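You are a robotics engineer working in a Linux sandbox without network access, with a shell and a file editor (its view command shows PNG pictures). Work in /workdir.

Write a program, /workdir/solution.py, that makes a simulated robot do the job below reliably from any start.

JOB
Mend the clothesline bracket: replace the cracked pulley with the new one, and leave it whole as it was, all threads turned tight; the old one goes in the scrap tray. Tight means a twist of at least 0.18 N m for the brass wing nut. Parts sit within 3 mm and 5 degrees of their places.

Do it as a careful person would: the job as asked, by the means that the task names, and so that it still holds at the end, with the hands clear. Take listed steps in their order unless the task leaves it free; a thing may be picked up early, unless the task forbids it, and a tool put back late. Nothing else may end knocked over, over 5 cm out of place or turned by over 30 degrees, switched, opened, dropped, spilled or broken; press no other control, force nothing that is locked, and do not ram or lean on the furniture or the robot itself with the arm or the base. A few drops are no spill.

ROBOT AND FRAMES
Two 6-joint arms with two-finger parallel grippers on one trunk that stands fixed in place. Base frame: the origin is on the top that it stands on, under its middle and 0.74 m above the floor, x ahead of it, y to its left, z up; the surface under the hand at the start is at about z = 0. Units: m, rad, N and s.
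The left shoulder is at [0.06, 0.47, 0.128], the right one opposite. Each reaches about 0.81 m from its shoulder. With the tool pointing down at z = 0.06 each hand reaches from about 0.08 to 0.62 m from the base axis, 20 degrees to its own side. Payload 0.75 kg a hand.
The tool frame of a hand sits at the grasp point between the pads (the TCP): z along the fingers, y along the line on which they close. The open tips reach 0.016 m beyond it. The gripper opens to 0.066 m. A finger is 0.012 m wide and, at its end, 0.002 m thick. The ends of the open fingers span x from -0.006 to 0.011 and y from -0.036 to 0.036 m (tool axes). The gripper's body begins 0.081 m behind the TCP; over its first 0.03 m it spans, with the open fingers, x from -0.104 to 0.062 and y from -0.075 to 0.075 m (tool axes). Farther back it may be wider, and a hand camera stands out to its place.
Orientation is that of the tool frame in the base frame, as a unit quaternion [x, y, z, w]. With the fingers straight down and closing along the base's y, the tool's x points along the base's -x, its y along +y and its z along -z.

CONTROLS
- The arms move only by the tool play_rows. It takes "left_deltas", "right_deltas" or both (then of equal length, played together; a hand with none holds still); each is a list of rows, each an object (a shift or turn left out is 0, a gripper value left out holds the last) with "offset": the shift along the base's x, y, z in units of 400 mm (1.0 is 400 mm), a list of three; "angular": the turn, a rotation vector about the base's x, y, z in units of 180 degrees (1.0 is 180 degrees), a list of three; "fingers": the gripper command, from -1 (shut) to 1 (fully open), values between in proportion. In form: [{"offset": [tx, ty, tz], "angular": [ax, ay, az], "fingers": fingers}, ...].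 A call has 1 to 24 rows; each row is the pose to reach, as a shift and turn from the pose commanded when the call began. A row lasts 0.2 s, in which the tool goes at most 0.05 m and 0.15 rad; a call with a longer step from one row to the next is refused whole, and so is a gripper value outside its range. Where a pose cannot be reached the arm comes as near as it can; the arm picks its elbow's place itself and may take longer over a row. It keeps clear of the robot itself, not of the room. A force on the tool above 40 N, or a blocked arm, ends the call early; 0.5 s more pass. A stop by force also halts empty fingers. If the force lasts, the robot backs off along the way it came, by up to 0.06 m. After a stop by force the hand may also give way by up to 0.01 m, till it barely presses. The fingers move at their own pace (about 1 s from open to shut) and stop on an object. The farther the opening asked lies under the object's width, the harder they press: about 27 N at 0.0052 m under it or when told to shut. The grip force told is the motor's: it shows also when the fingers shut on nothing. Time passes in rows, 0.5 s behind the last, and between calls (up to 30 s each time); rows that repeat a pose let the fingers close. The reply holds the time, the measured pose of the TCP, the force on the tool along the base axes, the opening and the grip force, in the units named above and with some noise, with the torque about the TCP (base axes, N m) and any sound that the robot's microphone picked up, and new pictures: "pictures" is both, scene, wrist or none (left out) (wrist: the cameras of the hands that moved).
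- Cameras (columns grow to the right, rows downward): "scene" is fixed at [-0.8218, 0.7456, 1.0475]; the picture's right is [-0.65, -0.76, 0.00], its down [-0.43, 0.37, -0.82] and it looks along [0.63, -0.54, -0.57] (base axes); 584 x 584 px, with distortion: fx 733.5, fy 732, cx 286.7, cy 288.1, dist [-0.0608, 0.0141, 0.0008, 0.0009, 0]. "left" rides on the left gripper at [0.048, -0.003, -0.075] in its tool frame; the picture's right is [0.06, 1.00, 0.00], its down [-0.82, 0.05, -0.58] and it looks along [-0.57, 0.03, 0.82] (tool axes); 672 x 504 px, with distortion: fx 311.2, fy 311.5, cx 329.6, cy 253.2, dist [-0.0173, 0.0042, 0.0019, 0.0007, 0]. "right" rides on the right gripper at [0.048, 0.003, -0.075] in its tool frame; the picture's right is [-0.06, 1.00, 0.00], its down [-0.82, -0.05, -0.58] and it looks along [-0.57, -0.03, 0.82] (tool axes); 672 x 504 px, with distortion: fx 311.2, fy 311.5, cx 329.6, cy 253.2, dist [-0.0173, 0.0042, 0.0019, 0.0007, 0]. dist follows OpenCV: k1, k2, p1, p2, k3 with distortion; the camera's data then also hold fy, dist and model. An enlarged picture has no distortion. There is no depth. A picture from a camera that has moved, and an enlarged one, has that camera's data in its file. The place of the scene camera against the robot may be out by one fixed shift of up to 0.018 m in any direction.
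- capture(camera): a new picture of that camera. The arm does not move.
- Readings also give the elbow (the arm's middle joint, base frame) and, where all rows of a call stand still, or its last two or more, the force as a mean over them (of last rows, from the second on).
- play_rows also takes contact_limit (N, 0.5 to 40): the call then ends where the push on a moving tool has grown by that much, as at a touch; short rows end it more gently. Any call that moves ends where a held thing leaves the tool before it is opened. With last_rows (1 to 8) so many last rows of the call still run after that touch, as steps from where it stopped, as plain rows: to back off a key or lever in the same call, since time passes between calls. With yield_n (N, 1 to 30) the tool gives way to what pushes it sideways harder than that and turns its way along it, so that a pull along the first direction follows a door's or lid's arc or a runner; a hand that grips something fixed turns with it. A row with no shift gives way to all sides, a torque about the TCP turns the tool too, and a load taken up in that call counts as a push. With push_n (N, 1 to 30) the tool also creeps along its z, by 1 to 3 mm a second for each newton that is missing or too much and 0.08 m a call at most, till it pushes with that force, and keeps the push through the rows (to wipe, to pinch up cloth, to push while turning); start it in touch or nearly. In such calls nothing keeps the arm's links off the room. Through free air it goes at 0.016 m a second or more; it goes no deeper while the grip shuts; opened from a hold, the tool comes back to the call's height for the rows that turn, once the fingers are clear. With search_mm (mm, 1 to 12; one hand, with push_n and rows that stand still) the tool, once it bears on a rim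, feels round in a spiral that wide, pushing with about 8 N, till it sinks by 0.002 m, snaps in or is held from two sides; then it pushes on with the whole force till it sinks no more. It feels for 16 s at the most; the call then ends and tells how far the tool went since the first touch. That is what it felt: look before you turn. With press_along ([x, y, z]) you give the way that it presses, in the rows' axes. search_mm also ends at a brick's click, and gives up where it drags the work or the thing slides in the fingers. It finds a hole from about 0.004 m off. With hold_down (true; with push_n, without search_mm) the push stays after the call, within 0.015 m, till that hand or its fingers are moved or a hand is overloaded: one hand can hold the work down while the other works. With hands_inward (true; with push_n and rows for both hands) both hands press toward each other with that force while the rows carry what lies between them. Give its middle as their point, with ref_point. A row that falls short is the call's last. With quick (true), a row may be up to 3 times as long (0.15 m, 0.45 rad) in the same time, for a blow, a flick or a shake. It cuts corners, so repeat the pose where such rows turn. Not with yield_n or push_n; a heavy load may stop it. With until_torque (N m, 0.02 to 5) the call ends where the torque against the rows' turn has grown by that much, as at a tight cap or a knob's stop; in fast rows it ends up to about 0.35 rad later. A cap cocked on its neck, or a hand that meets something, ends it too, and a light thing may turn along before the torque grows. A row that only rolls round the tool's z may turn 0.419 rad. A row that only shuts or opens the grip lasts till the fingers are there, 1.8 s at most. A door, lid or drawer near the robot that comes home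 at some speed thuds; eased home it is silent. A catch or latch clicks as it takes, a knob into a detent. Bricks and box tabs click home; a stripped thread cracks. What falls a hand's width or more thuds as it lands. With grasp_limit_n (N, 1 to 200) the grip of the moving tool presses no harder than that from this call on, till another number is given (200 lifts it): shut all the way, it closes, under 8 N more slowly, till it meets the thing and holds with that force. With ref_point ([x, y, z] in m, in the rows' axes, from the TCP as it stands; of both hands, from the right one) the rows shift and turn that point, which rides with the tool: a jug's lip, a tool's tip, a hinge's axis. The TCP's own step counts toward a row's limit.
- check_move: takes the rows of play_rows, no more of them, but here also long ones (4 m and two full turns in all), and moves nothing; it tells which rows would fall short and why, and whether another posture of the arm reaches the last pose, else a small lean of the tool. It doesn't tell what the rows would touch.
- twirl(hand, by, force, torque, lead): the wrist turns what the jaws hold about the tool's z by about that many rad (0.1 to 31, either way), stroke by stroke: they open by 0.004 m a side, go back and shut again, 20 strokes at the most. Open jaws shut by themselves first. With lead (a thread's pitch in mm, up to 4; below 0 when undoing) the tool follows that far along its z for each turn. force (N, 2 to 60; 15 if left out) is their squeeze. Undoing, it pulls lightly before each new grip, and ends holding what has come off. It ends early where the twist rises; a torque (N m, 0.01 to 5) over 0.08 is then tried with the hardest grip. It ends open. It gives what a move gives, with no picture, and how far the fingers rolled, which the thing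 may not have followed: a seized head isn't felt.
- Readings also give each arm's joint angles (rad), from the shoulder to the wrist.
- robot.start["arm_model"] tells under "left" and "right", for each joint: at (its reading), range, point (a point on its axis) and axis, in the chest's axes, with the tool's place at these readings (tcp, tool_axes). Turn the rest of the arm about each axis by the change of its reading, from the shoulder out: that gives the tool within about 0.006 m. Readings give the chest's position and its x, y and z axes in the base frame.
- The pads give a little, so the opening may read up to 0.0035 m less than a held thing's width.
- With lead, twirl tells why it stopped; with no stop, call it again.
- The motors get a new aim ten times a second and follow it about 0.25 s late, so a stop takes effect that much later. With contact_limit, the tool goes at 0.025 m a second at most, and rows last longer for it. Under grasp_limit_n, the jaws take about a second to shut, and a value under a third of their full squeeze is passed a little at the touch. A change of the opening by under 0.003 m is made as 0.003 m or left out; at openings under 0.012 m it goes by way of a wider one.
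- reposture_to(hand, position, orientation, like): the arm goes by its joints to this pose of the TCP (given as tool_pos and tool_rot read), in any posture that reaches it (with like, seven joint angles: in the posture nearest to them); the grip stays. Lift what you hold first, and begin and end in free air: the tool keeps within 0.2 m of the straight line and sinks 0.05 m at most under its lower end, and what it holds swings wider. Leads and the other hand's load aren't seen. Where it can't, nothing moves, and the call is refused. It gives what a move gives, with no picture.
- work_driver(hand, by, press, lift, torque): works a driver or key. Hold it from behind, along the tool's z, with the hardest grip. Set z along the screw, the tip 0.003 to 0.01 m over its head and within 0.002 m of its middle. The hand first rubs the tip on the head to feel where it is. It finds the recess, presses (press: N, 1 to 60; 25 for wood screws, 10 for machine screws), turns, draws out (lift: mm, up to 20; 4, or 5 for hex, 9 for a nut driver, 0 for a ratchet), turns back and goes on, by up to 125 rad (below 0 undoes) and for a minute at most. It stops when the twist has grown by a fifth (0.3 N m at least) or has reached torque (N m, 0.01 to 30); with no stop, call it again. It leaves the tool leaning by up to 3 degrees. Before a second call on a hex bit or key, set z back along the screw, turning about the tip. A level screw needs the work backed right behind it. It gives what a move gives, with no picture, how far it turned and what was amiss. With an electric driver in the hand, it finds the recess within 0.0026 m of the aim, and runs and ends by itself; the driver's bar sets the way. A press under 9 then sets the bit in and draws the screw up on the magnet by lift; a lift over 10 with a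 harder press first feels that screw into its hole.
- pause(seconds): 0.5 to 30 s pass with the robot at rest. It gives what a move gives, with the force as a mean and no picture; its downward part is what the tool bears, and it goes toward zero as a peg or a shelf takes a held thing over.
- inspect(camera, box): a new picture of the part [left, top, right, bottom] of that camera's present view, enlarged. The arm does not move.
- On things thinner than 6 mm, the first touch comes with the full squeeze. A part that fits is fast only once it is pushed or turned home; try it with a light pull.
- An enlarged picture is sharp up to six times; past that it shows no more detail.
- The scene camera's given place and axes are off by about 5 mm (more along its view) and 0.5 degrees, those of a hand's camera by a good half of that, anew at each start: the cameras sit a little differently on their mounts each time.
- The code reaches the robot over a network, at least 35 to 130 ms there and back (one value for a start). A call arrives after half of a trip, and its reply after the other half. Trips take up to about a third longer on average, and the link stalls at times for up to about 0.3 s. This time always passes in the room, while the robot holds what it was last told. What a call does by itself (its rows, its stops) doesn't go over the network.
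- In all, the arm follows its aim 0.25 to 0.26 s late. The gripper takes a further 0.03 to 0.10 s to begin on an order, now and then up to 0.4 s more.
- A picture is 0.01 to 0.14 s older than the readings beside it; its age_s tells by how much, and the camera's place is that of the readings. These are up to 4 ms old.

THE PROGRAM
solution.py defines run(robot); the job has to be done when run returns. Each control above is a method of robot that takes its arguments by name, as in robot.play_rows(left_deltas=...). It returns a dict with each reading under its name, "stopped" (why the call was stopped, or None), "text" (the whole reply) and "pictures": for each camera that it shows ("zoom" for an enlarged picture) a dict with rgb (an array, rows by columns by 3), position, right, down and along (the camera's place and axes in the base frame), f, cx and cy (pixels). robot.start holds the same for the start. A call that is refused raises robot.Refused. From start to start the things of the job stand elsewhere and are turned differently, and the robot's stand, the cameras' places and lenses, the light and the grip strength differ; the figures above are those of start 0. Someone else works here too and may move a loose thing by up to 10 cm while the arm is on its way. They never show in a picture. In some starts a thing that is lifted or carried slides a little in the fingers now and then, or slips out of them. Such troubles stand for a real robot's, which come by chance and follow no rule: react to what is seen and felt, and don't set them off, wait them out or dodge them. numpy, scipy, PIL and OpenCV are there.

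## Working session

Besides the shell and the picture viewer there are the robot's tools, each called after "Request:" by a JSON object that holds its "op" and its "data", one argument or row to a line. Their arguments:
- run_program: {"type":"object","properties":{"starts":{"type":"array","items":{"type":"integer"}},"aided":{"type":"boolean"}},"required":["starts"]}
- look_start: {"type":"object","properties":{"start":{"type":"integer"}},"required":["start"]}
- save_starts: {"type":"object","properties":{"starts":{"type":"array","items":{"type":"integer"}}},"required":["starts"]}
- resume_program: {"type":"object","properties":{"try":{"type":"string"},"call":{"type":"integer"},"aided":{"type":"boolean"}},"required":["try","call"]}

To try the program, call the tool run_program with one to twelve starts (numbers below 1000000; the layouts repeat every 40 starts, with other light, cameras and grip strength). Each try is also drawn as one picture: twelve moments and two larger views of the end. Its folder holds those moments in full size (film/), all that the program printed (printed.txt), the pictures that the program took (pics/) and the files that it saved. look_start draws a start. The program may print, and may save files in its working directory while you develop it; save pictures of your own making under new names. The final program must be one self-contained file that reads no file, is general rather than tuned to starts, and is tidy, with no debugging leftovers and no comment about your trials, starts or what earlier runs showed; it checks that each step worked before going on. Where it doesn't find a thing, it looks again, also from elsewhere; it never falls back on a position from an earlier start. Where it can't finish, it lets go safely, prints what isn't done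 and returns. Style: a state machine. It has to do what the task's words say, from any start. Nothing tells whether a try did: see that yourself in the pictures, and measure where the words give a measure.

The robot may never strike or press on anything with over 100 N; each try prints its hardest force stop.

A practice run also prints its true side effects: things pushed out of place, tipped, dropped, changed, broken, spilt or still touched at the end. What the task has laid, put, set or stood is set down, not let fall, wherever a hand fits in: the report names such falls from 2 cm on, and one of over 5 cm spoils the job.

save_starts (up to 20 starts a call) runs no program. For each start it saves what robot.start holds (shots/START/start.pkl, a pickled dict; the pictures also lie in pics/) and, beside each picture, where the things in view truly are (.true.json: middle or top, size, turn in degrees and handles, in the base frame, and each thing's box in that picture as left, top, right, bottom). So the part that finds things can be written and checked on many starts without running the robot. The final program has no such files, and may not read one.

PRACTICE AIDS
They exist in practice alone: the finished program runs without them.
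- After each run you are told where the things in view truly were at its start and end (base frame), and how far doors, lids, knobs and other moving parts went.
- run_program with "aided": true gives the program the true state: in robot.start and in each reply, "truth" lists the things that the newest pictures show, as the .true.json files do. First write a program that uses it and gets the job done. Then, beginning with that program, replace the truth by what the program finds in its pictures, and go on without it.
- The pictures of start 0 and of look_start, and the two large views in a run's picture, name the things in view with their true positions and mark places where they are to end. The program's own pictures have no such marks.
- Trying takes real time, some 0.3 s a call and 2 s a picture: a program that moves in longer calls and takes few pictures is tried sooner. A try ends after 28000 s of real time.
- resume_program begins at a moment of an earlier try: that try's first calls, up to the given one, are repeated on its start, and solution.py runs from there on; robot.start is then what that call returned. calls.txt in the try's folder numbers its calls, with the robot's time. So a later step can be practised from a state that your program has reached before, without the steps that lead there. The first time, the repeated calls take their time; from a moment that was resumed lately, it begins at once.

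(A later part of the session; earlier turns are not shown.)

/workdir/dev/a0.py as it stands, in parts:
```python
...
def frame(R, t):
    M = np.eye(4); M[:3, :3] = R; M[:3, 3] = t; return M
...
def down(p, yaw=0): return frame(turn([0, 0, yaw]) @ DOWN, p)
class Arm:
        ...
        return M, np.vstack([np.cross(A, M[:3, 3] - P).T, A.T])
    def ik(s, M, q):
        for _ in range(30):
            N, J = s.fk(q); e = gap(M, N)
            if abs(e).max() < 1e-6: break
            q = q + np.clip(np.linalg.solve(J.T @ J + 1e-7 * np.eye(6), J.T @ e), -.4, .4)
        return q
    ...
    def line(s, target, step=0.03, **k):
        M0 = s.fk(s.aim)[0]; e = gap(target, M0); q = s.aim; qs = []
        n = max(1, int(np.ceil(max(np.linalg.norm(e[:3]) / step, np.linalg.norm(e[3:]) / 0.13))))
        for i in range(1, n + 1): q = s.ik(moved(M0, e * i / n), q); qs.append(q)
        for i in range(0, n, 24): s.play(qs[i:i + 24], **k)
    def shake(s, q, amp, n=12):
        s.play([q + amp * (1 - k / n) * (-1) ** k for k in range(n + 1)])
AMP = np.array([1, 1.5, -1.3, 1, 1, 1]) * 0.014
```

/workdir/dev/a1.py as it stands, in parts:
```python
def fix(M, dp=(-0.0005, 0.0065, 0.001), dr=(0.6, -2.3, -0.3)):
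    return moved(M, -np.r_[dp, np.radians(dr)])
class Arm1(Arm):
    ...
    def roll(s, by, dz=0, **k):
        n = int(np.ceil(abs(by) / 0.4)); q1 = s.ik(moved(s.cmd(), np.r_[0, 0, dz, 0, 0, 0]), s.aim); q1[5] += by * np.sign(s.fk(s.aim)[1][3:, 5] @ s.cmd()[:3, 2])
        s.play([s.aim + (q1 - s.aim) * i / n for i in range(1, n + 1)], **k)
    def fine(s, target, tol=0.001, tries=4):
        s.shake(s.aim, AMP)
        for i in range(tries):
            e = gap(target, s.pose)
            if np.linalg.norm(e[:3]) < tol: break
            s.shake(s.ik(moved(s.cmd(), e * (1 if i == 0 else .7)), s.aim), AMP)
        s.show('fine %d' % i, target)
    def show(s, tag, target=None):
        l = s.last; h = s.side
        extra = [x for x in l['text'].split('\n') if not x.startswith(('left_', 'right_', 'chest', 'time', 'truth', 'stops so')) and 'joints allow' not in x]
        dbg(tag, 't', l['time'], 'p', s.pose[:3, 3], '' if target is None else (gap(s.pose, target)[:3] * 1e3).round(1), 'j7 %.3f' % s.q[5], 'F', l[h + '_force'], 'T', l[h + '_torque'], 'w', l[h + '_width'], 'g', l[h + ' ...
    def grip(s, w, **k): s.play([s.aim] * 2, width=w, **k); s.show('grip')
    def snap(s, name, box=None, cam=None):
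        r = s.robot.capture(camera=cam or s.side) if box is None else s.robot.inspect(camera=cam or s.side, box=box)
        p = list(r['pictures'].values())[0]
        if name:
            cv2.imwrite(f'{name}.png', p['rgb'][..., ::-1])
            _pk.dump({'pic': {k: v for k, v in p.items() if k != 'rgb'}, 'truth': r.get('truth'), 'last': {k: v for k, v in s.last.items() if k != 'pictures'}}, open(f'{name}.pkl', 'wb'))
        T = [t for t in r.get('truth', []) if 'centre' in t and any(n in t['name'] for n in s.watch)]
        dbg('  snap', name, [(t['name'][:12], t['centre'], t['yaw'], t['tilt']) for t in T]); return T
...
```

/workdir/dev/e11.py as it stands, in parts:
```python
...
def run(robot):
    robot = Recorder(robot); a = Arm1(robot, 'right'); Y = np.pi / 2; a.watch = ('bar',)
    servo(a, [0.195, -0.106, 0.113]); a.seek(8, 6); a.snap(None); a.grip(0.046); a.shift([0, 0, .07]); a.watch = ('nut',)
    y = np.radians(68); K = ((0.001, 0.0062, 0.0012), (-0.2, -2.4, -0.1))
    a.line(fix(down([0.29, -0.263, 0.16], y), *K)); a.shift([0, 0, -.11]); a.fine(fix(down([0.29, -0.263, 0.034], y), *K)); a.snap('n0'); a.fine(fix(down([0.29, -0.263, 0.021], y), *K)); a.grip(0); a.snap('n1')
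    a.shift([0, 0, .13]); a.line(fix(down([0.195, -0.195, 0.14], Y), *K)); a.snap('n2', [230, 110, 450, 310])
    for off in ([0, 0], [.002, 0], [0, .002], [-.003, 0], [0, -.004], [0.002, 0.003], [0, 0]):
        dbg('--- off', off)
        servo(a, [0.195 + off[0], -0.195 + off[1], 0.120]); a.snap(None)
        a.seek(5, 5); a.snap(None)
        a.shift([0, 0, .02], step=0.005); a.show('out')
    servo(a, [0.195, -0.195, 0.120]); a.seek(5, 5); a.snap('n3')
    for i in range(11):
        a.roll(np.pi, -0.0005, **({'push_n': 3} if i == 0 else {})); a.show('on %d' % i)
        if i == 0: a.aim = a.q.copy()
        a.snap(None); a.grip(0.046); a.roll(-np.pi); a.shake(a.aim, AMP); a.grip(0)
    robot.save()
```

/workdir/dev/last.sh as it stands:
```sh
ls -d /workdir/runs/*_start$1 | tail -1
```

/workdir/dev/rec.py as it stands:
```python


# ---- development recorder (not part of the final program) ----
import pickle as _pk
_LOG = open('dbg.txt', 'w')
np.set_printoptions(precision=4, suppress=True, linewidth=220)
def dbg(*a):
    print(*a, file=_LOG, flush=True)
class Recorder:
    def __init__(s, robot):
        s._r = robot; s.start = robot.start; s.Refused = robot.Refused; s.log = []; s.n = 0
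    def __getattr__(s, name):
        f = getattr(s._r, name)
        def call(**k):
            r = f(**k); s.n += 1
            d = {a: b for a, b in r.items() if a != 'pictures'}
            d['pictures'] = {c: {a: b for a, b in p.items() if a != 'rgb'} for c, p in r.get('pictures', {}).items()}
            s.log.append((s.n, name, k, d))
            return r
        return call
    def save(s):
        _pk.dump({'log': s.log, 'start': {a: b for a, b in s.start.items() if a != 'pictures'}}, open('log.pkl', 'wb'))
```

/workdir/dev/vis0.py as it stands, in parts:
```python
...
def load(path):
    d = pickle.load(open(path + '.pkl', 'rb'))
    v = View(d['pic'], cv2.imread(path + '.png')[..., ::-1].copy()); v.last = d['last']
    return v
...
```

View /workdir/pics/v.png

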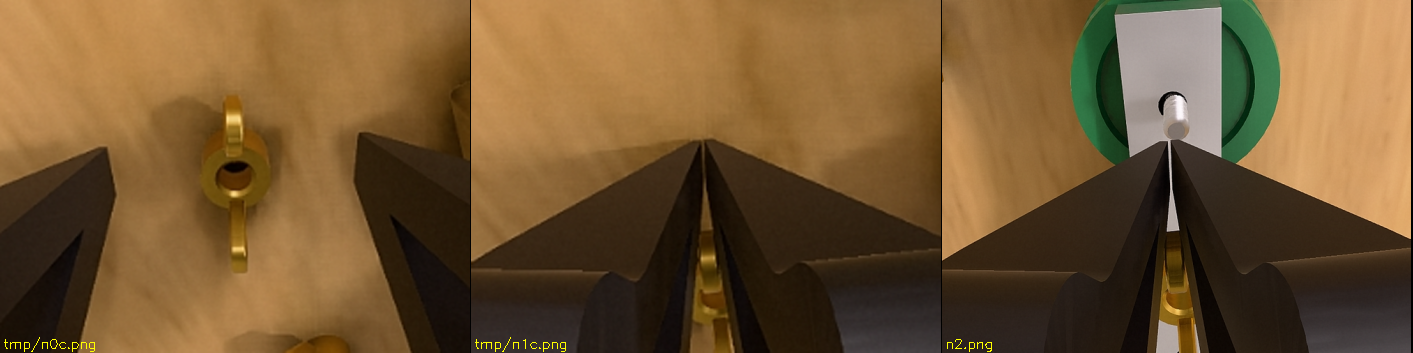

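```bash
cd /workdir/dev; cat vis0.py fing.py br0.py
```

```text
import numpy as np, cv2, pickle, glob
from scipy.spatial.transform import Rotation as Rot
from scipy.optimize import least_squares
from scipy.ndimage import map_coordinates
np.set_printoptions(precision=4, suppress=True, linewidth=200)
def rv(v): return cv2.Rodrigues(np.asarray(v, float))[0]
def lg(R): return Rot.from_matrix(R).as_rotvec()
def T(R, t):
    M = np.eye(4); M[:3, :3] = R; M[:3, 3] = t; return M
def inv(M): return T(M[:3, :3].T, -M[:3, :3].T @ M[:3, 3])
def ap(M, P): return np.asarray(P) @ M[:3, :3].T + M[:3, 3]
def ortho(R):
    u, _, v = np.linalg.svd(R); return u @ v
class View:
    def __init__(s, pic, rgb=None):
        s.rgb = pic['rgb'] if rgb is None else rgb
        s.f = np.array([pic['f'], pic.get('fy', pic['f'])]); s.c = np.array([pic['cx'], pic['cy']])
        s.dist = np.array(pic.get('dist', np.zeros(5)), float)
        s.pose = T(ortho(np.array([pic['right'], pic['down'], pic['along']], float).T), pic['position'])
    def px(s, P):
        z = np.maximum(P[..., 2:3], 1e-3); q = P[..., :2] / z
        x, y = q[..., 0], q[..., 1]; r2 = np.minimum(x * x + y * y, 4); k1, k2, p1, p2, k3 = s.dist
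        k = 1 + k1 * r2 + k2 * r2 ** 2 + k3 * r2 ** 3
        return np.stack([x * k + 2 * p1 * x * y + p2 * (r2 + 2 * x * x), y * k + p1 * (r2 + 2 * y * y) + 2 * p2 * x * y], -1) * s.f + s.c
def load(path):
    d = pickle.load(open(path + '.pkl', 'rb'))
    v = View(d['pic'], cv2.imread(path + '.png')[..., ::-1].copy()); v.last = d['last']
    return v
def toolpose(l, h): return T(Rot.from_quat(l[h + '_tool_rot']).as_matrix(), l[h + '_tool_pos'])
def find_edges(field, p, n, rng, step=0.5):
    "strongest rise of field along n"
    d = np.arange(-rng - step, rng + step * 1.5, step)
    q = p[:, None] + n[:, None] * d[None, :, None]
    v = cv2.remap(field, q[..., 0].astype(np.float32), q[..., 1].astype(np.float32), cv2.INTER_LINEAR, borderMode=cv2.BORDER_REPLICATE)
    g = (v[:, 2:] - v[:, :-2]) / (2 * step); d = d[1:-1]
    i = np.clip(g.argmax(1), 1, len(d) - 2); k = np.arange(len(p))
    a, b, c = g[k, i - 1], g[k, i], g[k, i + 1]
    return d[i] + step * np.clip((a - c) / (2 * (a - 2 * b + c) - 1e-9), -1, 1), b
from vis0 import *
def finger_pts(g, w):
    a, b, t, sx, ux, uy, sy, w0 = g; w = w + w0
    P = []; Q = []; sg = []
    for s in (-1, 1):
        for (p, q, n, o) in (((a, 0, .016), (-b, 0, .016), 10, 1), ((-b, 0, .016), (-b - sx * .045, sy * .045, -.029), 24, 1), ((a + ux * .02, t + uy * .02, -.004), (a, t, .016), 20, 1)):
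            p = np.array(p) + [0, w / 2, 0]; q = np.array(q) + [0, w / 2, 0]
            p[1] *= s; q[1] *= s
            k = np.linspace(0.15, 0.85, n)[:, None] if n == 10 else np.linspace(0.06, 0.94, n)[:, None]
            P.append(p + (q - p) * k); Q.append(np.tile((q - p) / np.linalg.norm(q - p), (n, 1)) * s)
    return np.vstack(P), np.vstack(Q)
def proj(v, M, g, w):
    P, Q = finger_pts(g, w); Mi = inv(M)
    p = v.px(ap(Mi, P)); t = v.px(ap(Mi, P + 1e-4 * Q)) - p; t /= np.linalg.norm(t, axis=1)[:, None]
    return p, np.stack([-t[:, 1], t[:, 0]], 1)
def mount(M0, x): return T(rv(x[3:]) @ M0[:3, :3], M0[:3, 3] + x[:3])
sets = []
for st in (0, 3, 30, 6):
    for h in ('left', 'right'):
        vs = [load(f'../runs/004_start{st}/{n}') for n in (f'f_{h}_66', f'f_{h}_40', f'f_{h}_14', f'fz_{h}_66', f'fz_{h}_14')]
        for v in vs:
            v.w = v.last[h + '_width']; v.field = cv2.GaussianBlur(np.minimum(v.rgb.max(2).astype(np.float32), 255), (0, 0), 0.8)
        M0 = inv(toolpose(vs[0].last, h)) @ vs[0].pose
        sets.append((st, h, vs, M0))
g = np.array([0.006, 0.004, 0.0016, 0.0, 0.22, 0.42, 0.045, 0]); X = np.zeros((len(sets), 6))
for k, (st, h, vs, M0) in enumerate(sets):
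    best = -1e9
    for dx in np.arange(-.008, .0081, .001):
        for dy in np.arange(-.008, .0081, .001):
            sc = 0
            for v in vs[:3]:
                p, n = proj(v, mount(M0, np.r_[dx, dy, 0, 0, 0, 0]), g, v.w)
                f = lambda q: map_coordinates(v.field, q[:, ::-1].T, order=1)
                sc += np.clip(f(p + 3 * n) - f(p - 3 * n), -60, 60).sum()
            if sc > best: best = sc; X[k, :2] = dx, dy
for rng in (14, 10, 6, 3, 2, 2):
    obs = []
    for k, (st, h, vs, M0) in enumerate(sets):
        for v in vs:
            p, n = proj(v, mount(M0, X[k]), g, v.w); z = v.f[0] / 311
            d, s = find_edges(v.field, p, n, rng * z)
            ok = (s > 6) & (p > 5).all(1) & (p[:, 0] < 660) & (p[:, 1] < 495)
            obs.append((k, v, p + d[:, None] * n, n, ok, z))
    def res(x):
        g = x[:8]; X = x[8:].reshape(-1, 6); r = []
        for k, v, q, n, ok, z in obs:
            p, _ = proj(v, mount(sets[k][3], X[k]), g, v.w)
            r.append((((p - q) * n).sum(1) / z)[ok] / 0.3)
        r.append((X / [.002, .002, .002, .005, .005, .005]).ravel())
        return np.concatenate(r)
    o = least_squares(res, np.r_[g, X.ravel()], loss='soft_l1', x_scale=np.r_[.001, .001, .001, .05, .05, .05, .05, .001, np.tile([.001] * 3 + [.01] * 3, len(sets))], max_nfev=10)
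    g = o.x[:8]; X = o.x[8:].reshape(-1, 6); print(rng, g * [1e3, 1e3, 1e3, 1, 1, 1, 1, 1e3], np.median(abs(o.fun)) * 0.3)
for (st, h, vs, M0), x in zip(sets, X): print(st, h, (M0[:3, 3] * 1e3).round(1), (x[:3] * 1e3).round(2), np.degrees(x[3:]).round(2), (mount(M0, x)[:3, 3] * 1e3).round(1))
pickle.dump({(st, h): mount(M0, x) for (st, h, vs, M0), x in zip(sets, X)}, open('mounts.pkl', 'wb'))
ims = []
for k, v, q, n, ok, z in (obs[0], obs[3], obs[4], obs[7]):
    im = v.rgb[:504, :672, ::-1].copy(); p, _ = proj(v, mount(sets[k][3], X[k]), g, v.w)
    for a, b in zip(p, n): cv2.line(im, tuple(a.round().astype(int)), tuple((a + 3 * b).round().astype(int)), (0, 255, 0))
    cv2.imwrite(f'../pics/t{len(ims)}.png', im); ims.append(0)
from vis0 import *
import json
def circle(c, r, n):
    a = np.linspace(0, 2 * np.pi, n, endpoint=False); e = np.stack([np.cos(a), np.sin(a), 0 * a], 1)
    return np.array(c) + r * e, e
def hit_box(P, eye, lo, hi):
    d = eye - P; d = np.where(abs(d) < 1e-9, 1e-9, d)
    a, b = (np.array(lo) - P) / d, (np.array(hi) - P) / d
    t0, t1 = np.minimum(a, b).max(1), np.maximum(a, b).min(1)
    return (t0 < t1) & (t1 > 0.01)
def pulley_outline(c, eye, R=0.028, hh=0.009):
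    P, e = circle(c, R, 90)
    near = ((eye - P) * e).sum(1)
    P[:, 2] += np.where(near > 0, -hh, hh)
    ok = (abs(near) > 0.0) 
    return P[ok], e[ok]
def contours(eye, g=None):
    out = []
    for y in (-0.09, 0.09):
        P, e = pulley_outline([0, y, 0.068], eye)
        ok = ~hit_box(P, eye, [-.014, -.114, .077], [.014, .114, .089]) & ~hit_box(P, eye, [-.008, y - .019, .088], [.008, y + .019, .11])
        out.append(('green', P[ok], e[ok]))
    for s in (-1, 1):
        y = np.linspace(-.105, .105, 60); P = np.stack([0 * y + s * .012, y, 0 * y + .088], 1)
        ok = (abs(abs(y) - .09) > .024)
        out.append(('gray', P[ok], np.tile([s, 0, 0.], (ok.sum(), 1))))
    P, e = circle([0, 0, .088], 0.0036, 16); out.append(('hole', P, e))
    return out
def fields(v):
    im = cv2.GaussianBlur(v.rgb.astype(np.float32), (0, 0), 0.8); r, g, b = im[..., 0], im[..., 1], im[..., 2]
    v.fields = {'green': r - g, 'gray': -b, 'hole': b}
    v.dark = cv2.dilate((im.max(2) < 50).astype(np.uint8), np.ones((5, 5), np.uint8))
    v.green = ((g - r) / (g + r + 20) > 0.15)
def normals(v, M, P, e):
    p = v.px(ap(M, P)); t = v.px(ap(M, P + 1e-4 * np.cross([0, 0, 1], e))) - p
    n = np.stack([t[:, 1], -t[:, 0]], 1); n /= np.linalg.norm(n, axis=1)[:, None]
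    n *= np.sign(((v.px(ap(M, P + 1e-4 * e)) - p) * n).sum(1))[:, None]
    return p, n
def measure(v, M, rng, kinds):
    eye = inv(M)[:3, 3]; O = []
    for kind, P, e in contours(eye):
        if kind not in kinds or not len(P): continue
        p, n = normals(v, M, P, e); d, s = find_edges(v.fields[kind], p, n, rng)
        q = p + d[:, None] * n; h, w = v.dark.shape
        ok = (s > 4) & (q > 3).all(1) & (q[:, 0] < w - 4) & (q[:, 1] < h - 4) & (ap(M, P)[:, 2] > 0.02)
        qi = np.clip((q + 2 * n).round().astype(int), 0, [w - 1, h - 1])
        if kind != 'hole': ok &= v.dark[qi[:, 1], qi[:, 0]] == 0
        O.append((P[ok], q[ok], n[ok], np.full(ok.sum(), kind, object)))
    return [np.concatenate(x) for x in zip(*O)]
def fit(v, M0, sig):
    x = np.zeros(6); mk = lambda x: T(rv(x[3:]), x[:3]) @ M0
    best = -1
    eye = inv(M0)[:3, 3]; cs = [c for c in contours(eye) if c[0] == 'green']; P = np.vstack([c[1] for c in cs]); e = np.vstack([c[2] for c in cs])
    G = cv2.GaussianBlur(v.green.astype(np.float32), (0, 0), 3)
    for a in np.arange(-.13, .131, .012):
        for b in np.arange(-.13, .131, .012):
            M = mk(np.r_[0, 0, 0, a, b, 0]); f = lambda Q: cv2.remap(G, *v.px(ap(M, Q)).T[:, None].astype(np.float32), 1).sum()
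            sc = f(P - .003 * e) - f(P + .003 * e)
            if sc > best: best = sc; x = np.r_[0, 0, 0, a, b, 0]
    for rng, kinds in ((20, ['green']), (14, ['green']), (8, ['green']), (4, ['green']), (3, ['green', 'gray', 'hole']), (2, ['green', 'gray', 'hole'])):
        P, q, n, k = measure(v, mk(x), rng, kinds)
        if len(P) < 20: return None
        def res(x): return np.r_[((v.px(ap(mk(x), P)) - q) * n).sum(1) / max(0.3, rng / 8), x / sig]
        o = least_squares(res, x, loss='cauchy', x_scale=sig, max_nfev=8); x = o.x
    r = ((v.px(ap(mk(x), P)) - q) * n).sum(1)
    return mk(x), r, k, q, np.linalg.inv(o.jac.T @ o.jac)
if __name__ == '__main__':
    mounts = pickle.load(open('mounts.pkl', 'rb')); out = []
    for st in (0, 3, 30, 6):
        c = [t for t in json.load(open(f'../shots/{st}/pics/000_scene.true.json'))['things'] if t['name'] == 'keeper bar'][0]['centre']
        B = T(np.eye(3), [c[0], c[1], 0])
        for f in sorted(glob.glob(f'../runs/004_start{st}/[bs]_*.png')):
            h = f.split('/')[-1].split('_')[1]; v = load(f[:-4]); fields(v)
            read = toolpose(v.last, h); M0 = inv(read @ mounts[st, h]) @ B
            o = fit(v, M0, np.array([.01, .01, .01, .06, .06, .06]))
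            if o is None: print(f, 'fail'); continue
            M, r, k, q, C = o; true = B @ inv(M) @ inv(mounts[st, h])
            sd = np.sqrt(np.diag(C))
            out.append(dict(st=st, h=h, f=f, read=read, true=true, M=M, C=C, last=v.last, n=len(r), med=np.median(abs(r))))
            if st == 0: print(f[-15:-4], read[:3, 3].round(3), 'dp', ((true - read)[:3, 3] * 1e3).round(1), 'dr', np.degrees(lg(true[:3, :3] @ read[:3, :3].T)).round(1), len(r), [round(float(np.median(r[k == x])), 2) for x in ('green', 'gray', 'hole') if (k == x).any()], np.median(abs(r)).round(2), np.degrees(sd[3:]).max().round(2))
            im = v.rgb[..., ::-1].copy()
            for a, b in zip(q, r): cv2.circle(im, tuple(a.round().astype(int)), 1, (255, 0, 0) if abs(b) < 0.8 else (0, 0, 255), -1)
            cv2.imwrite(f[:-4].replace('/b_', '/ob_').replace('/s_', '/os_') + '.jpg', im)
    pickle.dump(out, open('poses.pkl', 'wb'))
```

```bash
cd /workdir/dev; python - <<'E'
s=open('e11.py').read()
s=s.replace("a.fine(fix(down([0.29, -0.263, 0.034], y), *K)); a.snap('n0'); a.fine(fix(down([0.29, -0.263, 0.021], y), *K)); a.grip(0); a.snap('n1')",
"O = frame(np.eye(3), [-0.003, 0, 0]); a.fine(fix(down([0.29, -0.263, 0.034], y), *K) @ O); a.fine(fix(down([0.29, -0.263, 0.021], y), *K) @ O); a.snap('n0', [230, 110, 450, 310]); a.grip(0); a.snap('n1', [230, 110, 450, 310])\n    if a.width < 0.011: return")
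s=s.replace("a.snap(None); a.grip(0.046); a.roll(-np.pi); a.shake(a.aim, AMP); a.grip(0)","a.snap(None); a.grip(0.046); a.roll(-np.pi); a.shake(a.aim, AMP); a.grip(0)\n        if a.width < 0.011: return")
open('e11.py','w').write(s)
E
cat a0.py rec.py a1.py e11.py > ../solution.py
```

```text
(no output)
```

Request:
{"op": "resume_program", "data": {
  "try": "012_start0",
  "call": 486,
  "aided": true
}}

```text
start 0: the program ran to its end; ended at 1171 s after 167 calls; force stops 0; side effects: tendedero nut is still touched; picture: runs/014_start0/film.png
truly, at the start (base frame, m): pulley middle [0.195, -0.015, 0.068], turned -90.0 degrees; pulley middle [0.234, -0.332, 0.009], turned -114.0 degrees; pulley middle [0.195, -0.195, 0.068], turned -90.0 degrees; keeper bar middle [0.195, -0.105, 0.083], turned -90.0 degrees; brass wing nut middle [0.195, -0.015, 0.099], turned -90.0 degrees; brass wing nut middle [0.195, -0.195, 0.099], turned -90.0 degrees; cracked pulley middle [0.195, -0.105, 0.068], turned -90.0 degrees; scrap tray top [0.23, 0.195, 0.004], turned -86.0 degrees; leaflet middle [0.492, -0.034, 0.133], turned -73.0 degrees; scrap tray middle [0.23, 0.195, 0.014], turned -86.0 degrees
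truly, at the end (base frame, m): pulley middle [0.195, -0.015, 0.068], turned -90.0 degrees; pulley middle [0.234, -0.332, 0.009], turned -114.0 degrees; pulley middle [0.195, -0.195, 0.068], turned -90.0 degrees; keeper bar middle [0.195, -0.105, 0.083], turned -90.0 degrees; brass wing nut middle [0.291, -0.197, 0.011], turned -69.0 degrees; brass wing nut middle [0.195, -0.195, 0.105], turned -141.0 degrees; cracked pulley middle [0.196, -0.105, 0.068], turned -88.0 degrees; scrap tray top [0.23, 0.195, 0.004], turned -86.0 degrees; leaflet middle [0.492, -0.034, 0.133], turned -73.0 degrees; scrap tray middle [0.23, 0.195, 0.014], turned -86.0 degrees
```

```bash
cd /workdir; cd $(dev/last.sh 0); pwd; sed -e "s/brass wing n/n/g; s/; the commanded pose is now the measured one//; s/the right tool went since the first touch//; s/('n', \[0.291, -0.197, 0.011\], -69.0, 0), //; s/stopped in row 2 (right hand)//" dbg.txt | cut -c1-220 | awk '/snap None/{l=$0; next} {if(l)print l; l=""; print}'
```

```text
/workdir/runs/014_start0
  snap None [('keeper bar', [0.195, -0.106, 0.114], -90.0, 3)]
seek t 840.9 p [ 0.1953 -0.1081  0.0959]  j7 -0.366 F [0.0, -0.1, 0.8] T [-0.01, -0.04, -0.01] w 0.0238 g 26.7 [': [-0.0015, -0.0027, -0.024]', ': it sank and bears again, or is held from two sides']
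  snap None [('keeper bar', [0.195, -0.105, 0.083], -90.0, 4)]
grip t 842.5 p [ 0.1952 -0.108   0.0959]  j7 -0.366 F [-0.9, -0.2, -0.1] T [0.04, -0.06, -0.04] w 0.0458 g 0.2 
fine 3 t 863.5 p [ 0.2902 -0.2662  0.0334] [0.1 0.2 0.6] j7 -0.504 F [2.3, 1.1, -0.6] T [0.0, 0.07, 0.09] w 0.0458 g 0.1 
fine 3 t 876.5 p [ 0.2901 -0.2664  0.0195] [-0.   0.  -0.3] j7 -0.506 F [-0.3, -0.7, -0.4] T [-0.03, -0.08, -0.05] w 0.0458 g 0.0 
  snap n0 [('n', [0.29, -0.263, 0.011], 68.0, 0)]
grip t 878.2 p [ 0.2897 -0.2674  0.0197]  j7 -0.507 F [-1.6, -1.3, -0.1] T [0.04, -0.08, -0.05] w 0.0132 g 27.5 
  snap n1 [('n', [0.29, -0.263, 0.011], 68.0, 0)]
  snap n2 [('n', [0.197, -0.195, 0.133], 89.0, 1)]
--- off [0, 0]
  snap None [('n', [0.195, -0.195, 0.132], 89.0, 1)]
seek t 895.6 p [ 0.1946 -0.202   0.1129]  j7 -0.517 F [-0.4, -0.5, 0.7] T [0.12, 0.07, 0.07] w 0.0132 g 27.0 [': [-0.0008, -0.0042, -0.0085]', ': it sank and bears again, or is held from two sides']
  snap None [('n', [0.195, -0.195, 0.105], 88.0, 0)]
out t 897.2 p [ 0.1937 -0.2042  0.1261]  j7 -0.517 F [0.6, -0.9, -4.0] T [0.07, -0.03, 0.09] w 0.0132 g 27.3 
--- off [0.002, 0]
  snap None [('n', [0.197, -0.196, 0.12], 88.0, 0)]
seek t 917.5 p [ 0.1945 -0.2024  0.113 ]  j7 -0.529 F [-1.2, -0.7, 0.4] T [0.06, 0.05, 0.03] w 0.0132 g 26.6 [': [-0.003, -0.0028, -0.0081]', ': it sank and bears again, or is held from two sides']
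  snap None [('n', [0.195, -0.195, 0.105], 88.0, 0)]
out t 919.1 p [ 0.1937 -0.2046  0.1263]  j7 -0.524 F [0.1, -1.1, -4.1] T [0.07, -0.01, 0.03] w 0.0132 g 27.2 
--- off [0, 0.002]
  snap None [('n', [0.195, -0.193, 0.12], 87.0, 0)]
seek t 942.8 p [ 0.1945 -0.2001  0.1148]  j7 -0.543 F [-0.3, -1.2, 2.6] T [0.08, -0.03, 0.04] w 0.0124 g 27.1 [': [-0.0013, -0.0027, -0.007]', ': it sank and bears again, or is held from two sides']
  snap None [('n', [0.195, -0.19, 0.106], 66.0, 33)]
out t 944.4 p [ 0.1933 -0.2027  0.1282]  j7 -0.540 F [0.5, -0.1, -4.1] T [0.06, -0.04, 0.06] w 0.0124 g 27.3 
--- off [-0.003, 0]
  snap None [('n', [0.192, -0.196, 0.12], 66.0, 33)]
seek t 967.6 p [ 0.1946 -0.2008  0.1147]  j7 -0.571 F [-0.1, -1.7, 2.1] T [0.1, -0.06, 0.06] w 0.0124 g 27.1 [': [0.0018, 0.0032, -0.0082]', ': it sank and bears again, or is held from two sides']
  snap None [('n', [0.195, -0.19, 0.106], 67.0, 31)]
out t 969.1 p [ 0.1931 -0.2032  0.1287]  j7 -0.566 F [-1.1, -0.8, -3.9] T [0.06, 0.0, 0.02] w 0.0124 g 26.8 
--- off [0, -0.004]
  snap None [('n', [0.195, -0.199, 0.12], 67.0, 31)]
seek t 990.4 p [ 0.1967 -0.2135  0.1086]  j7 -0.597 F [0.2, -1.0, 2.8] T [0.13, -0.03, 0.04] w 0.0124 g 27.1 [': [0.0002, -0.0075, -0.0138]', ': it sank and bears again, or is held from two sides']
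  snap None [('n', [0.197, -0.203, 0.101], 67.0, 31)]
out t 992.0 p [ 0.1954 -0.2159  0.1231]  j7 -0.594 F [0.0, -0.3, -4.0] T [0.05, -0.01, 0.05] w 0.0124 g 26.7 
--- off [0.002, 0.003]
  snap None [('n', [0.197, -0.191, 0.121], 67.0, 31)]
seek t 1024.0 p [ 0.1938 -0.1977  0.1167]  j7 -0.545 F [1.7, -2.9, 8.8] T [-0.05, -0.09, -0.04] w 0.0124 g 27.6 [': [-0.0045, 0.0004, -0.0019]']
  snap None [('n', [0.194, -0.187, 0.109], 66.0, 30)]
out t 1025.5 p [ 0.1894 -0.2013  0.1251]  j7 -0.543 F [0.6, -1.7, -3.3] T [0.03, -0.04, 0.08] w 0.0124 g 26.9 
--- off [0, 0]
  snap None [('n', [0.195, -0.195, 0.121], 67.0, 31)]
seek t 1042.3 p [ 0.1944 -0.2011  0.1142]  j7 -0.571 F [-0.5, -0.6, 1.2] T [0.12, -0.04, 0.06] w 0.0124 g 26.6 [': [-0.0015, 0.002, -0.0079]', ': it sank and bears again, or is held from two sides']
  snap None [('n', [0.195, -0.191, 0.106], 67.0, 30)]
out t 1043.9 p [ 0.1931 -0.2034  0.1278]  j7 -0.571 F [0.4, -0.6, -4.5] T [0.07, 0.02, 0.07] w 0.0124 g 26.5 
  snap None [('n', [0.195, -0.196, 0.121], 67.0, 30)]
seek t 1063.5 p [ 0.1945 -0.2015  0.1138]  j7 -0.592 F [0.0, -1.1, 2.2] T [0.15, -0.02, 0.07] w 0.0124 g 26.5 [': [-0.0031, -0.0008, -0.0066]', ': it sank and bears again, or is held from two sides']
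  snap n3 [('n', [0.195, -0.191, 0.106], 67.0, 29)]
on 0 t 1065.9 p [ 0.1944 -0.2038  0.1143]  j7 2.540 F [-3.8, -9.4, 7.5] T [-0.04, -0.08, 0.1] w 0.0124 g 27.3 
  snap None [('n', [0.195, -0.201, 0.106], -111.0, 40)]
grip t 1067.5 p [ 0.1944 -0.2011  0.1128]  j7 2.547 F [-0.9, -1.0, 1.4] T [0.01, -0.04, -0.02] w 0.0464 g 0.1 
grip t 1074.5 p [ 0.1946 -0.2009  0.1105]  j7 2.549 F [0.8, 0.5, 0.1] T [0.11, 0.13, 0.05] w 0.0128 g 26.7 
on 1 t 1075.6 p [ 0.1949 -0.201   0.1104]  j7 3.052 F [-0.3, 1.4, 0.1] T [-0.22, -0.16, 0.16] w 0.0126 g 26.8 ['right hand out of reach, approached as far as the arm can: row 2 (row 2: joint 6 at its end (1 is at the sho
  snap None [('n', [0.195, -0.195, 0.105], -134.0, 0)]
grip t 1077.1 p [ 0.1965 -0.2014  0.1104]  j7 3.049 F [-0.6, 1.4, 0.4] T [-0.07, 0.01, 0.04] w 0.0456 g 0.0 
grip t 1084.2 p [ 0.195  -0.2011  0.111 ]  j7 3.050 F [-1.5, 0.5, -0.9] T [-0.03, -0.04, 0.17] w 0.0126 g 27.0 
on 2 t 1085.0 p [ 0.1951 -0.201   0.111 ]  j7 3.051 F [-1.5, 2.2, 0.8] T [-0.21, -0.16, 0.16] w 0.0126 g 27.0 ['right hand out of reach, approached as far as the arm can: row 1 (row 1: joint 6 at its end (1 is at the sho
  snap None [('n', [0.195, -0.195, 0.105], -136.0, 0)]
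grip t 1086.6 p [ 0.1972 -0.2019  0.1112]  j7 3.050 F [0.2, 0.6, 0.2] T [-0.06, -0.02, 0.14] w 0.0456 g 0.0 
grip t 1093.7 p [ 0.1949 -0.2013  0.1108]  j7 3.048 F [-1.5, 0.9, 0.4] T [-0.08, -0.01, 0.22] w 0.0126 g 27.4 
on 3 t 1094.6 p [ 0.1949 -0.2012  0.1108]  j7 3.049 F [-1.7, 1.8, 1.3] T [-0.2, -0.17, 0.12] w 0.0126 g 26.8 ['right hand out of reach, approached as far as the arm can: row 1 (row 1: joint 6 at its end (1 is at the shou
  snap None [('n', [0.195, -0.195, 0.105], -137.0, 0)]
grip t 1096.1 p [ 0.1974 -0.2026  0.1108]  j7 3.049 F [0.8, 1.2, -0.1] T [0.0, 0.02, 0.07] w 0.0456 g 0.1 
grip t 1103.4 p [ 0.1947 -0.2015  0.1099]  j7 3.050 F [-2.4, 0.9, -0.2] T [-0.05, -0.16, 0.03] w 0.0126 g 27.2 
on 4 t 1104.3 p [ 0.1948 -0.2014  0.1099]  j7 3.050 F [-2.4, 1.3, -0.7] T [-0.02, -0.19, 0.21] w 0.0126 g 26.9 ['right hand out of reach, approached as far as the arm can: row 1 (row 1: joint 6 at its end (1 is at the sh
  snap None [('n', [0.195, -0.195, 0.105], -139.0, 0)]
grip t 1105.8 p [ 0.1984 -0.2034  0.11  ]  j7 3.050 F [-0.2, 0.0, -1.0] T [0.09, -0.03, 0.15] w 0.0456 g 0.0 
grip t 1112.9 p [ 0.1953 -0.2012  0.1103]  j7 3.048 F [-3.0, 3.9, 2.1] T [-0.15, 0.01, 0.08] w 0.0126 g 27.1 
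on 5 t 1113.8 p [ 0.1953 -0.2012  0.1103]  j7 3.048 F [-4.3, 2.8, 0.9] T [-0.06, -0.31, 0.1] w 0.0126 g 26.5 ['right hand out of reach, approached as far as the arm can: row 1 (row 1: joint 6 at its end (1 is at the shou
  snap None [('n', [0.195, -0.195, 0.105], -139.0, 0)]
grip t 1115.7 p [ 0.195  -0.2011  0.1103]  j7 3.049 F [0.3, 0.2, -0.3] T [0.05, 0.03, 0.02] w 0.0456 g 0.2 
grip t 1122.8 p [ 0.1953 -0.2005  0.1102]  j7 3.050 F [-3.2, 3.2, 0.1] T [-0.11, -0.15, 0.08] w 0.0128 g 26.8 
on 6 t 1123.6 p [ 0.1953 -0.2005  0.1102]  j7 3.050 F [-5.2, 2.6, -0.4] T [-0.06, -0.19, 0.22] w 0.0128 g 27.1 ['right hand out of reach, approached as far as the arm can: row 1 (row 1: joint 6 at its end (1 is at the sh
  snap None [('n', [0.195, -0.195, 0.105], -139.0, 0)]
grip t 1125.6 p [ 0.1949 -0.2005  0.1102]  j7 3.049 F [-0.6, 0.1, -0.8] T [0.02, 0.02, 0.03] w 0.0458 g 0.0 
grip t 1132.7 p [ 0.1956 -0.2002  0.1102]  j7 3.049 F [-5.1, 4.9, -0.6] T [-0.09, -0.2, 0.11] w 0.0128 g 27.3 
on 7 t 1133.5 p [ 0.1956 -0.2002  0.1102]  j7 3.049 F [-4.3, 3.8, -0.2] T [-0.09, -0.23, 0.22] w 0.0128 g 26.7 ['right hand out of reach, approached as far as the arm can: row 1 (row 1: joint 6 at its end (1 is at the sh
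  snap None [('n', [0.195, -0.195, 0.105], -139.0, 0)]
grip t 1135.1 p [ 0.2032 -0.2044  0.1099]  j7 3.051 F [0.0, 0.0, 0.0] T [0.02, 0.0, 0.13] w 0.0458 g 0.0 
grip t 1142.0 p [ 0.1957 -0.2003  0.1102]  j7 3.050 F [-4.5, 4.9, 1.8] T [-0.1, -0.14, 0.06] w 0.0128 g 27.1 
on 8 t 1142.8 p [ 0.1957 -0.2003  0.1102]  j7 3.050 F [-4.6, 5.0, -0.3] T [-0.14, -0.27, 0.17] w 0.0128 g 27.7 ['right hand out of reach, approached as far as the arm can: row 1 (row 1: joint 6 at its end (1 is at the sh
  snap None [('n', [0.195, -0.195, 0.105], -139.0, 0)]
grip t 1145.2 p [ 0.1954 -0.2004  0.1102]  j7 3.051 F [0.2, -0.6, 0.2] T [-0.01, 0.04, 0.0] w 0.0458 g 0.0 
grip t 1152.2 p [ 0.1954 -0.2009  0.11  ]  j7 3.047 F [-5.6, 5.2, 0.1] T [-0.03, -0.09, 0.21] w 0.0128 g 26.8 
on 9 t 1153.1 p [ 0.1954 -0.2009  0.11  ]  j7 3.047 F [-5.0, 7.0, 0.3] T [-0.12, -0.17, 0.25] w 0.0128 g 27.0 ['right hand out of reach, approached as far as the arm can: row 1 (row 1: joint 6 at its end (1 is at the sho
  snap None [('n', [0.195, -0.195, 0.105], -141.0, 0)]
grip t 1154.6 p [ 0.2056 -0.2065  0.1096]  j7 3.050 F [0.4, 0.6, 0.5] T [0.0, 0.04, 0.2] w 0.0458 g 0.1 
grip t 1161.5 p [ 0.1957 -0.2002  0.1095]  j7 3.047 F [-4.3, 7.9, 0.2] T [-0.06, -0.06, 0.13] w 0.0128 g 26.6 
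on 10 t 1162.3 p [ 0.1957 -0.2001  0.1095]  j7 3.049 F [-4.9, 8.5, 0.2] T [-0.22, -0.25, 0.17] w 0.0128 g 27.2 ['right hand out of reach, approached as far as the arm can: row 1 (row 1: joint 6 at its end (1 is at the sh
  snap None [('n', [0.195, -0.195, 0.105], -141.0, 0)]
grip t 1163.8 p [ 0.2069 -0.2069  0.1092]  j7 3.050 F [1.7, 3.0, 0.1] T [0.02, 0.05, 0.04] w 0.0458 g 0.1 
grip t 1170.9 p [ 0.1957 -0.2003  0.1103]  j7 3.047 F [-6.5, 4.0, 0.5] T [0.0, -0.09, 0.12] w 0.0132 g 27.3 
```

```bash
cd /workdir; cd $(dev/last.sh 0); python - <<'E'
import pickle,numpy as np
L=pickle.load(open('log.pkl','rb'))['log']
for n,name,k,d in L:
    if name=='play_rows' and 1065<d['time']<1076:
        print(n,d['time'],d['right_joint angles'],[np.round(r['angular'],2).tolist() for r in k['right_deltas']][-3:], d['text'].split('\n')[-1][:150])
E
```

```text
102 1065.9 [1.059, -0.175, 0.0, 2.161, 0.075, 1.072, 2.539] [[-0.0, 0.11, -0.74], [-0.0, 0.12, -0.87], [0.01, -0.14, 0.99]] stops so far: 1, the hardest at 53 N
104 1067.5 [1.059, -0.169, 0.0, 2.161, 0.084, 1.059, 2.548] [[0.0, 0.0, 0.0], [0.0, 0.0, 0.0]] stops so far: 1, the hardest at 53 N
105 1069.7 [1.059, -0.169, 0.0, 2.161, 0.084, 1.059, 2.548] [[0.0, 0.0, 0.0], [0.0, 0.0, 0.0], [0.0, 0.0, 0.0]] stops so far: 1, the hardest at 53 N
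106 1072.9 [1.059, -0.159, 0.0, 2.157, 0.082, 1.063, 2.553] [[-0.0, 0.0, -0.0], [0.0, -0.0, 0.0], [0.0, 0.0, 0.0]] stops so far: 1, the hardest at 53 N
107 1074.5 [1.058, -0.159, 0.0, 2.157, 0.084, 1.063, 2.552] [[0.0, 0.0, 0.0], [0.0, 0.0, 0.0]] stops so far: 1, the hardest at 53 N
108 1075.6 [1.059, -0.159, 0.0, 2.157, 0.082, 1.063, 3.049] [[-0.01, 0.08, -0.75], [-0.01, 0.09, -0.87], [0.01, -0.1, 0.99]] stops so far: 1, the hardest at 53 N
```

```bash
cd /workdir/dev; sed -i 's/    def ik(s, M, q):/    def ik(s, M, q):\n        q = q.copy()/' a0.py; cat > e12.py <<'E'
def run(robot):
    robot = Recorder(robot); a = Arm1(robot, 'right'); Y = np.pi / 2
    K = ((0.001, 0.0062, 0.0012), (-0.2, -2.4, -0.1)); O = frame(np.eye(3), [-0.001, 0, 0])
    y = np.radians(a.snap(None)[-1]['yaw'] + 180); z = 0.1145
    for i in range(13):
        a.roll(-np.pi)
        a.fine(fix(down([0.195, -0.195, z], y), *K) @ O, tries=2); a.grip(0); z -= 0.0005
        if a.width < 0.011: return
        if i < 11:
            a.roll(np.pi, -0.0005, until_torque=0.1); a.show('on %d' % i); a.snap(None)
            if a.last['stopped']: break
        else:
            for k in range(31):
                a.roll(0.1); a.show('t'); a.snap(None)
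                if a.torque[2] > 0.25: robot.save(); return
        a.grip(0.046)
    robot.save()
E
cat a0.py rec.py a1.py e12.py > ../solution.py; grep -n "1067.5" ../runs/014_start0/calls.txt
```

```text
590:590 1067.5 s play_rows
```

Request:
{"op": "resume_program", "data": {
  "try": "014_start0",
  "call": 590,
  "aided": true
}}

```text
start 0: the program crashed; ended at 1073 s after 4 calls; force stops 0; side effects: none; picture: runs/015_start0/film.png
truly, at the start (base frame, m): pulley middle [0.195, -0.015, 0.068], turned -90.0 degrees; pulley middle [0.234, -0.332, 0.009], turned -114.0 degrees; pulley middle [0.195, -0.195, 0.068], turned -90.0 degrees; keeper bar middle [0.195, -0.105, 0.083], turned -90.0 degrees; brass wing nut middle [0.195, -0.015, 0.099], turned -90.0 degrees; brass wing nut middle [0.195, -0.195, 0.099], turned -90.0 degrees; cracked pulley middle [0.195, -0.105, 0.068], turned -90.0 degrees; scrap tray top [0.23, 0.195, 0.004], turned -86.0 degrees; leaflet middle [0.492, -0.034, 0.133], turned -73.0 degrees; scrap tray middle [0.23, 0.195, 0.014], turned -86.0 degrees
truly, at the end (base frame, m): pulley middle [0.195, -0.015, 0.068], turned -90.0 degrees; pulley middle [0.234, -0.332, 0.009], turned -114.0 degrees; pulley middle [0.195, -0.195, 0.068], turned -90.0 degrees; keeper bar middle [0.195, -0.105, 0.083], turned -90.0 degrees; brass wing nut middle [0.291, -0.197, 0.011], turned -69.0 degrees; brass wing nut middle [0.195, -0.195, 0.105], turned -103.0 degrees; cracked pulley middle [0.196, -0.105, 0.068], turned -88.0 degrees; scrap tray top [0.23, 0.195, 0.004], turned -86.0 degrees; leaflet middle [0.492, -0.034, 0.133], turned -73.0 degrees; scrap tray middle [0.23, 0.195, 0.014], turned -86.0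 degrees
Traceback (most recent call last):
  File "solution.py", line 115, in run
    a.fine(fix(down([0.195, -0.195, z], y), *K) @ O, tries=2); a.grip(0); z -= 0.0005
    ~~~~~~^^^^^^^^^^^^^^^^^^^^^^^^^^^^^^^^^^^^^^^^^^^^^^^^^^^
  File "solution.py", line 92, in fine
    s.shake(s.ik(moved(s.cmd(), e * (1 if i == 0 else .7)), s.aim), AMP)
    ~~~~~~~^^^^^^^^^^^^^^^^^^^^^^^^^^^^^^^^^^^^^^^^^^^^^^^^^^^^^^^^^^^^^
  File "solution.py", line 54, in shake
    s.play([q + amp * (1 - k / n) * (-1) ** k for k in range(n + 1)])
    ~~~~~~^^^^^^^^^^^^^^^^^^^^^^^^^^^^^^^^^^^^^^^^^^^^^^^^^^^^^^^^^^^
  File "solution.py", line 46, in play
    s.take(s.robot.play_rows(**{s.side + '_deltas': rows}, **k))
           ~~~~~~~~~~~~~~~~~^^^^^^^^^^^^^^^^^^^^^^^^^^^^^^^^^^^
  File "solution.py", line 70, in call
    r = f(**k); s.n += 1
Refused: row 1 steps farther than a row can; nothing moved
```

```bash
cd /workdir; cd $(dev/last.sh 0); pwd; sed -e "s/brass wing n/n/g; s/; the commanded pose is now the measured one//; s/the right tool went since the first touch//; s/('n', \[0.291, -0.197, 0.011\], -69.0, 0), //; s/stopped in row 2 (right hand)//" dbg.txt | cut -c1-200 | grep -v "^fine\|w 0.04" | sed -z 's/\n  snap None//g'
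```

```text
/workdir/runs/015_start0
  snap None [('n', [0.195, -0.195, 0.105], -103.0, 0)]
```

```bash
cd /workdir/dev; python - <<'E'
s=open('e12.py').read()
s=s.replace("        a.fine(fix","        if i == 0: a.line(fix(down([0.195, -0.195, z], y), *K) @ O)\n        a.fine(fix")
open('e12.py','w').write(s)
E
cat a0.py rec.py a1.py e12.py > ../solution.py
```

```text
(no output)
```

Request:
{"op": "resume_program", "data": {
  "try": "014_start0",
  "call": 590,
  "aided": true
}}

```text
start 0: the program ran to its end; ended at 1311 s after 177 calls; force stops 0; side effects: tendedero nut is still touched; picture: runs/016_start0/film.png
truly, at the start (base frame, m): pulley middle [0.195, -0.015, 0.068], turned -90.0 degrees; pulley middle [0.234, -0.332, 0.009], turned -114.0 degrees; pulley middle [0.195, -0.195, 0.068], turned -90.0 degrees; keeper bar middle [0.195, -0.105, 0.083], turned -90.0 degrees; brass wing nut middle [0.195, -0.015, 0.099], turned -90.0 degrees; brass wing nut middle [0.195, -0.195, 0.099], turned -90.0 degrees; cracked pulley middle [0.195, -0.105, 0.068], turned -90.0 degrees; scrap tray top [0.23, 0.195, 0.004], turned -86.0 degrees; leaflet middle [0.492, -0.034, 0.133], turned -73.0 degrees; scrap tray middle [0.23, 0.195, 0.014], turned -86.0 degrees
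truly, at the end (base frame, m): pulley middle [0.195, -0.015, 0.068], turned -90.0 degrees; pulley middle [0.234, -0.332, 0.009], turned -114.0 degrees; pulley middle [0.195, -0.195, 0.068], turned -90.0 degrees; keeper bar middle [0.195, -0.105, 0.083], turned -90.0 degrees; brass wing nut middle [0.291, -0.197, 0.011], turned -69.0 degrees; brass wing nut middle [0.195, -0.195, 0.099], turned -144.0 degrees; cracked pulley middle [0.196, -0.105, 0.068], turned -88.0 degrees; scrap tray top [0.23, 0.195, 0.004], turned -86.0 degrees; leaflet middle [0.492, -0.034, 0.133], turned -73.0 degrees; scrap tray middle [0.23, 0.195, 0.014], turned -86.0 degrees
```

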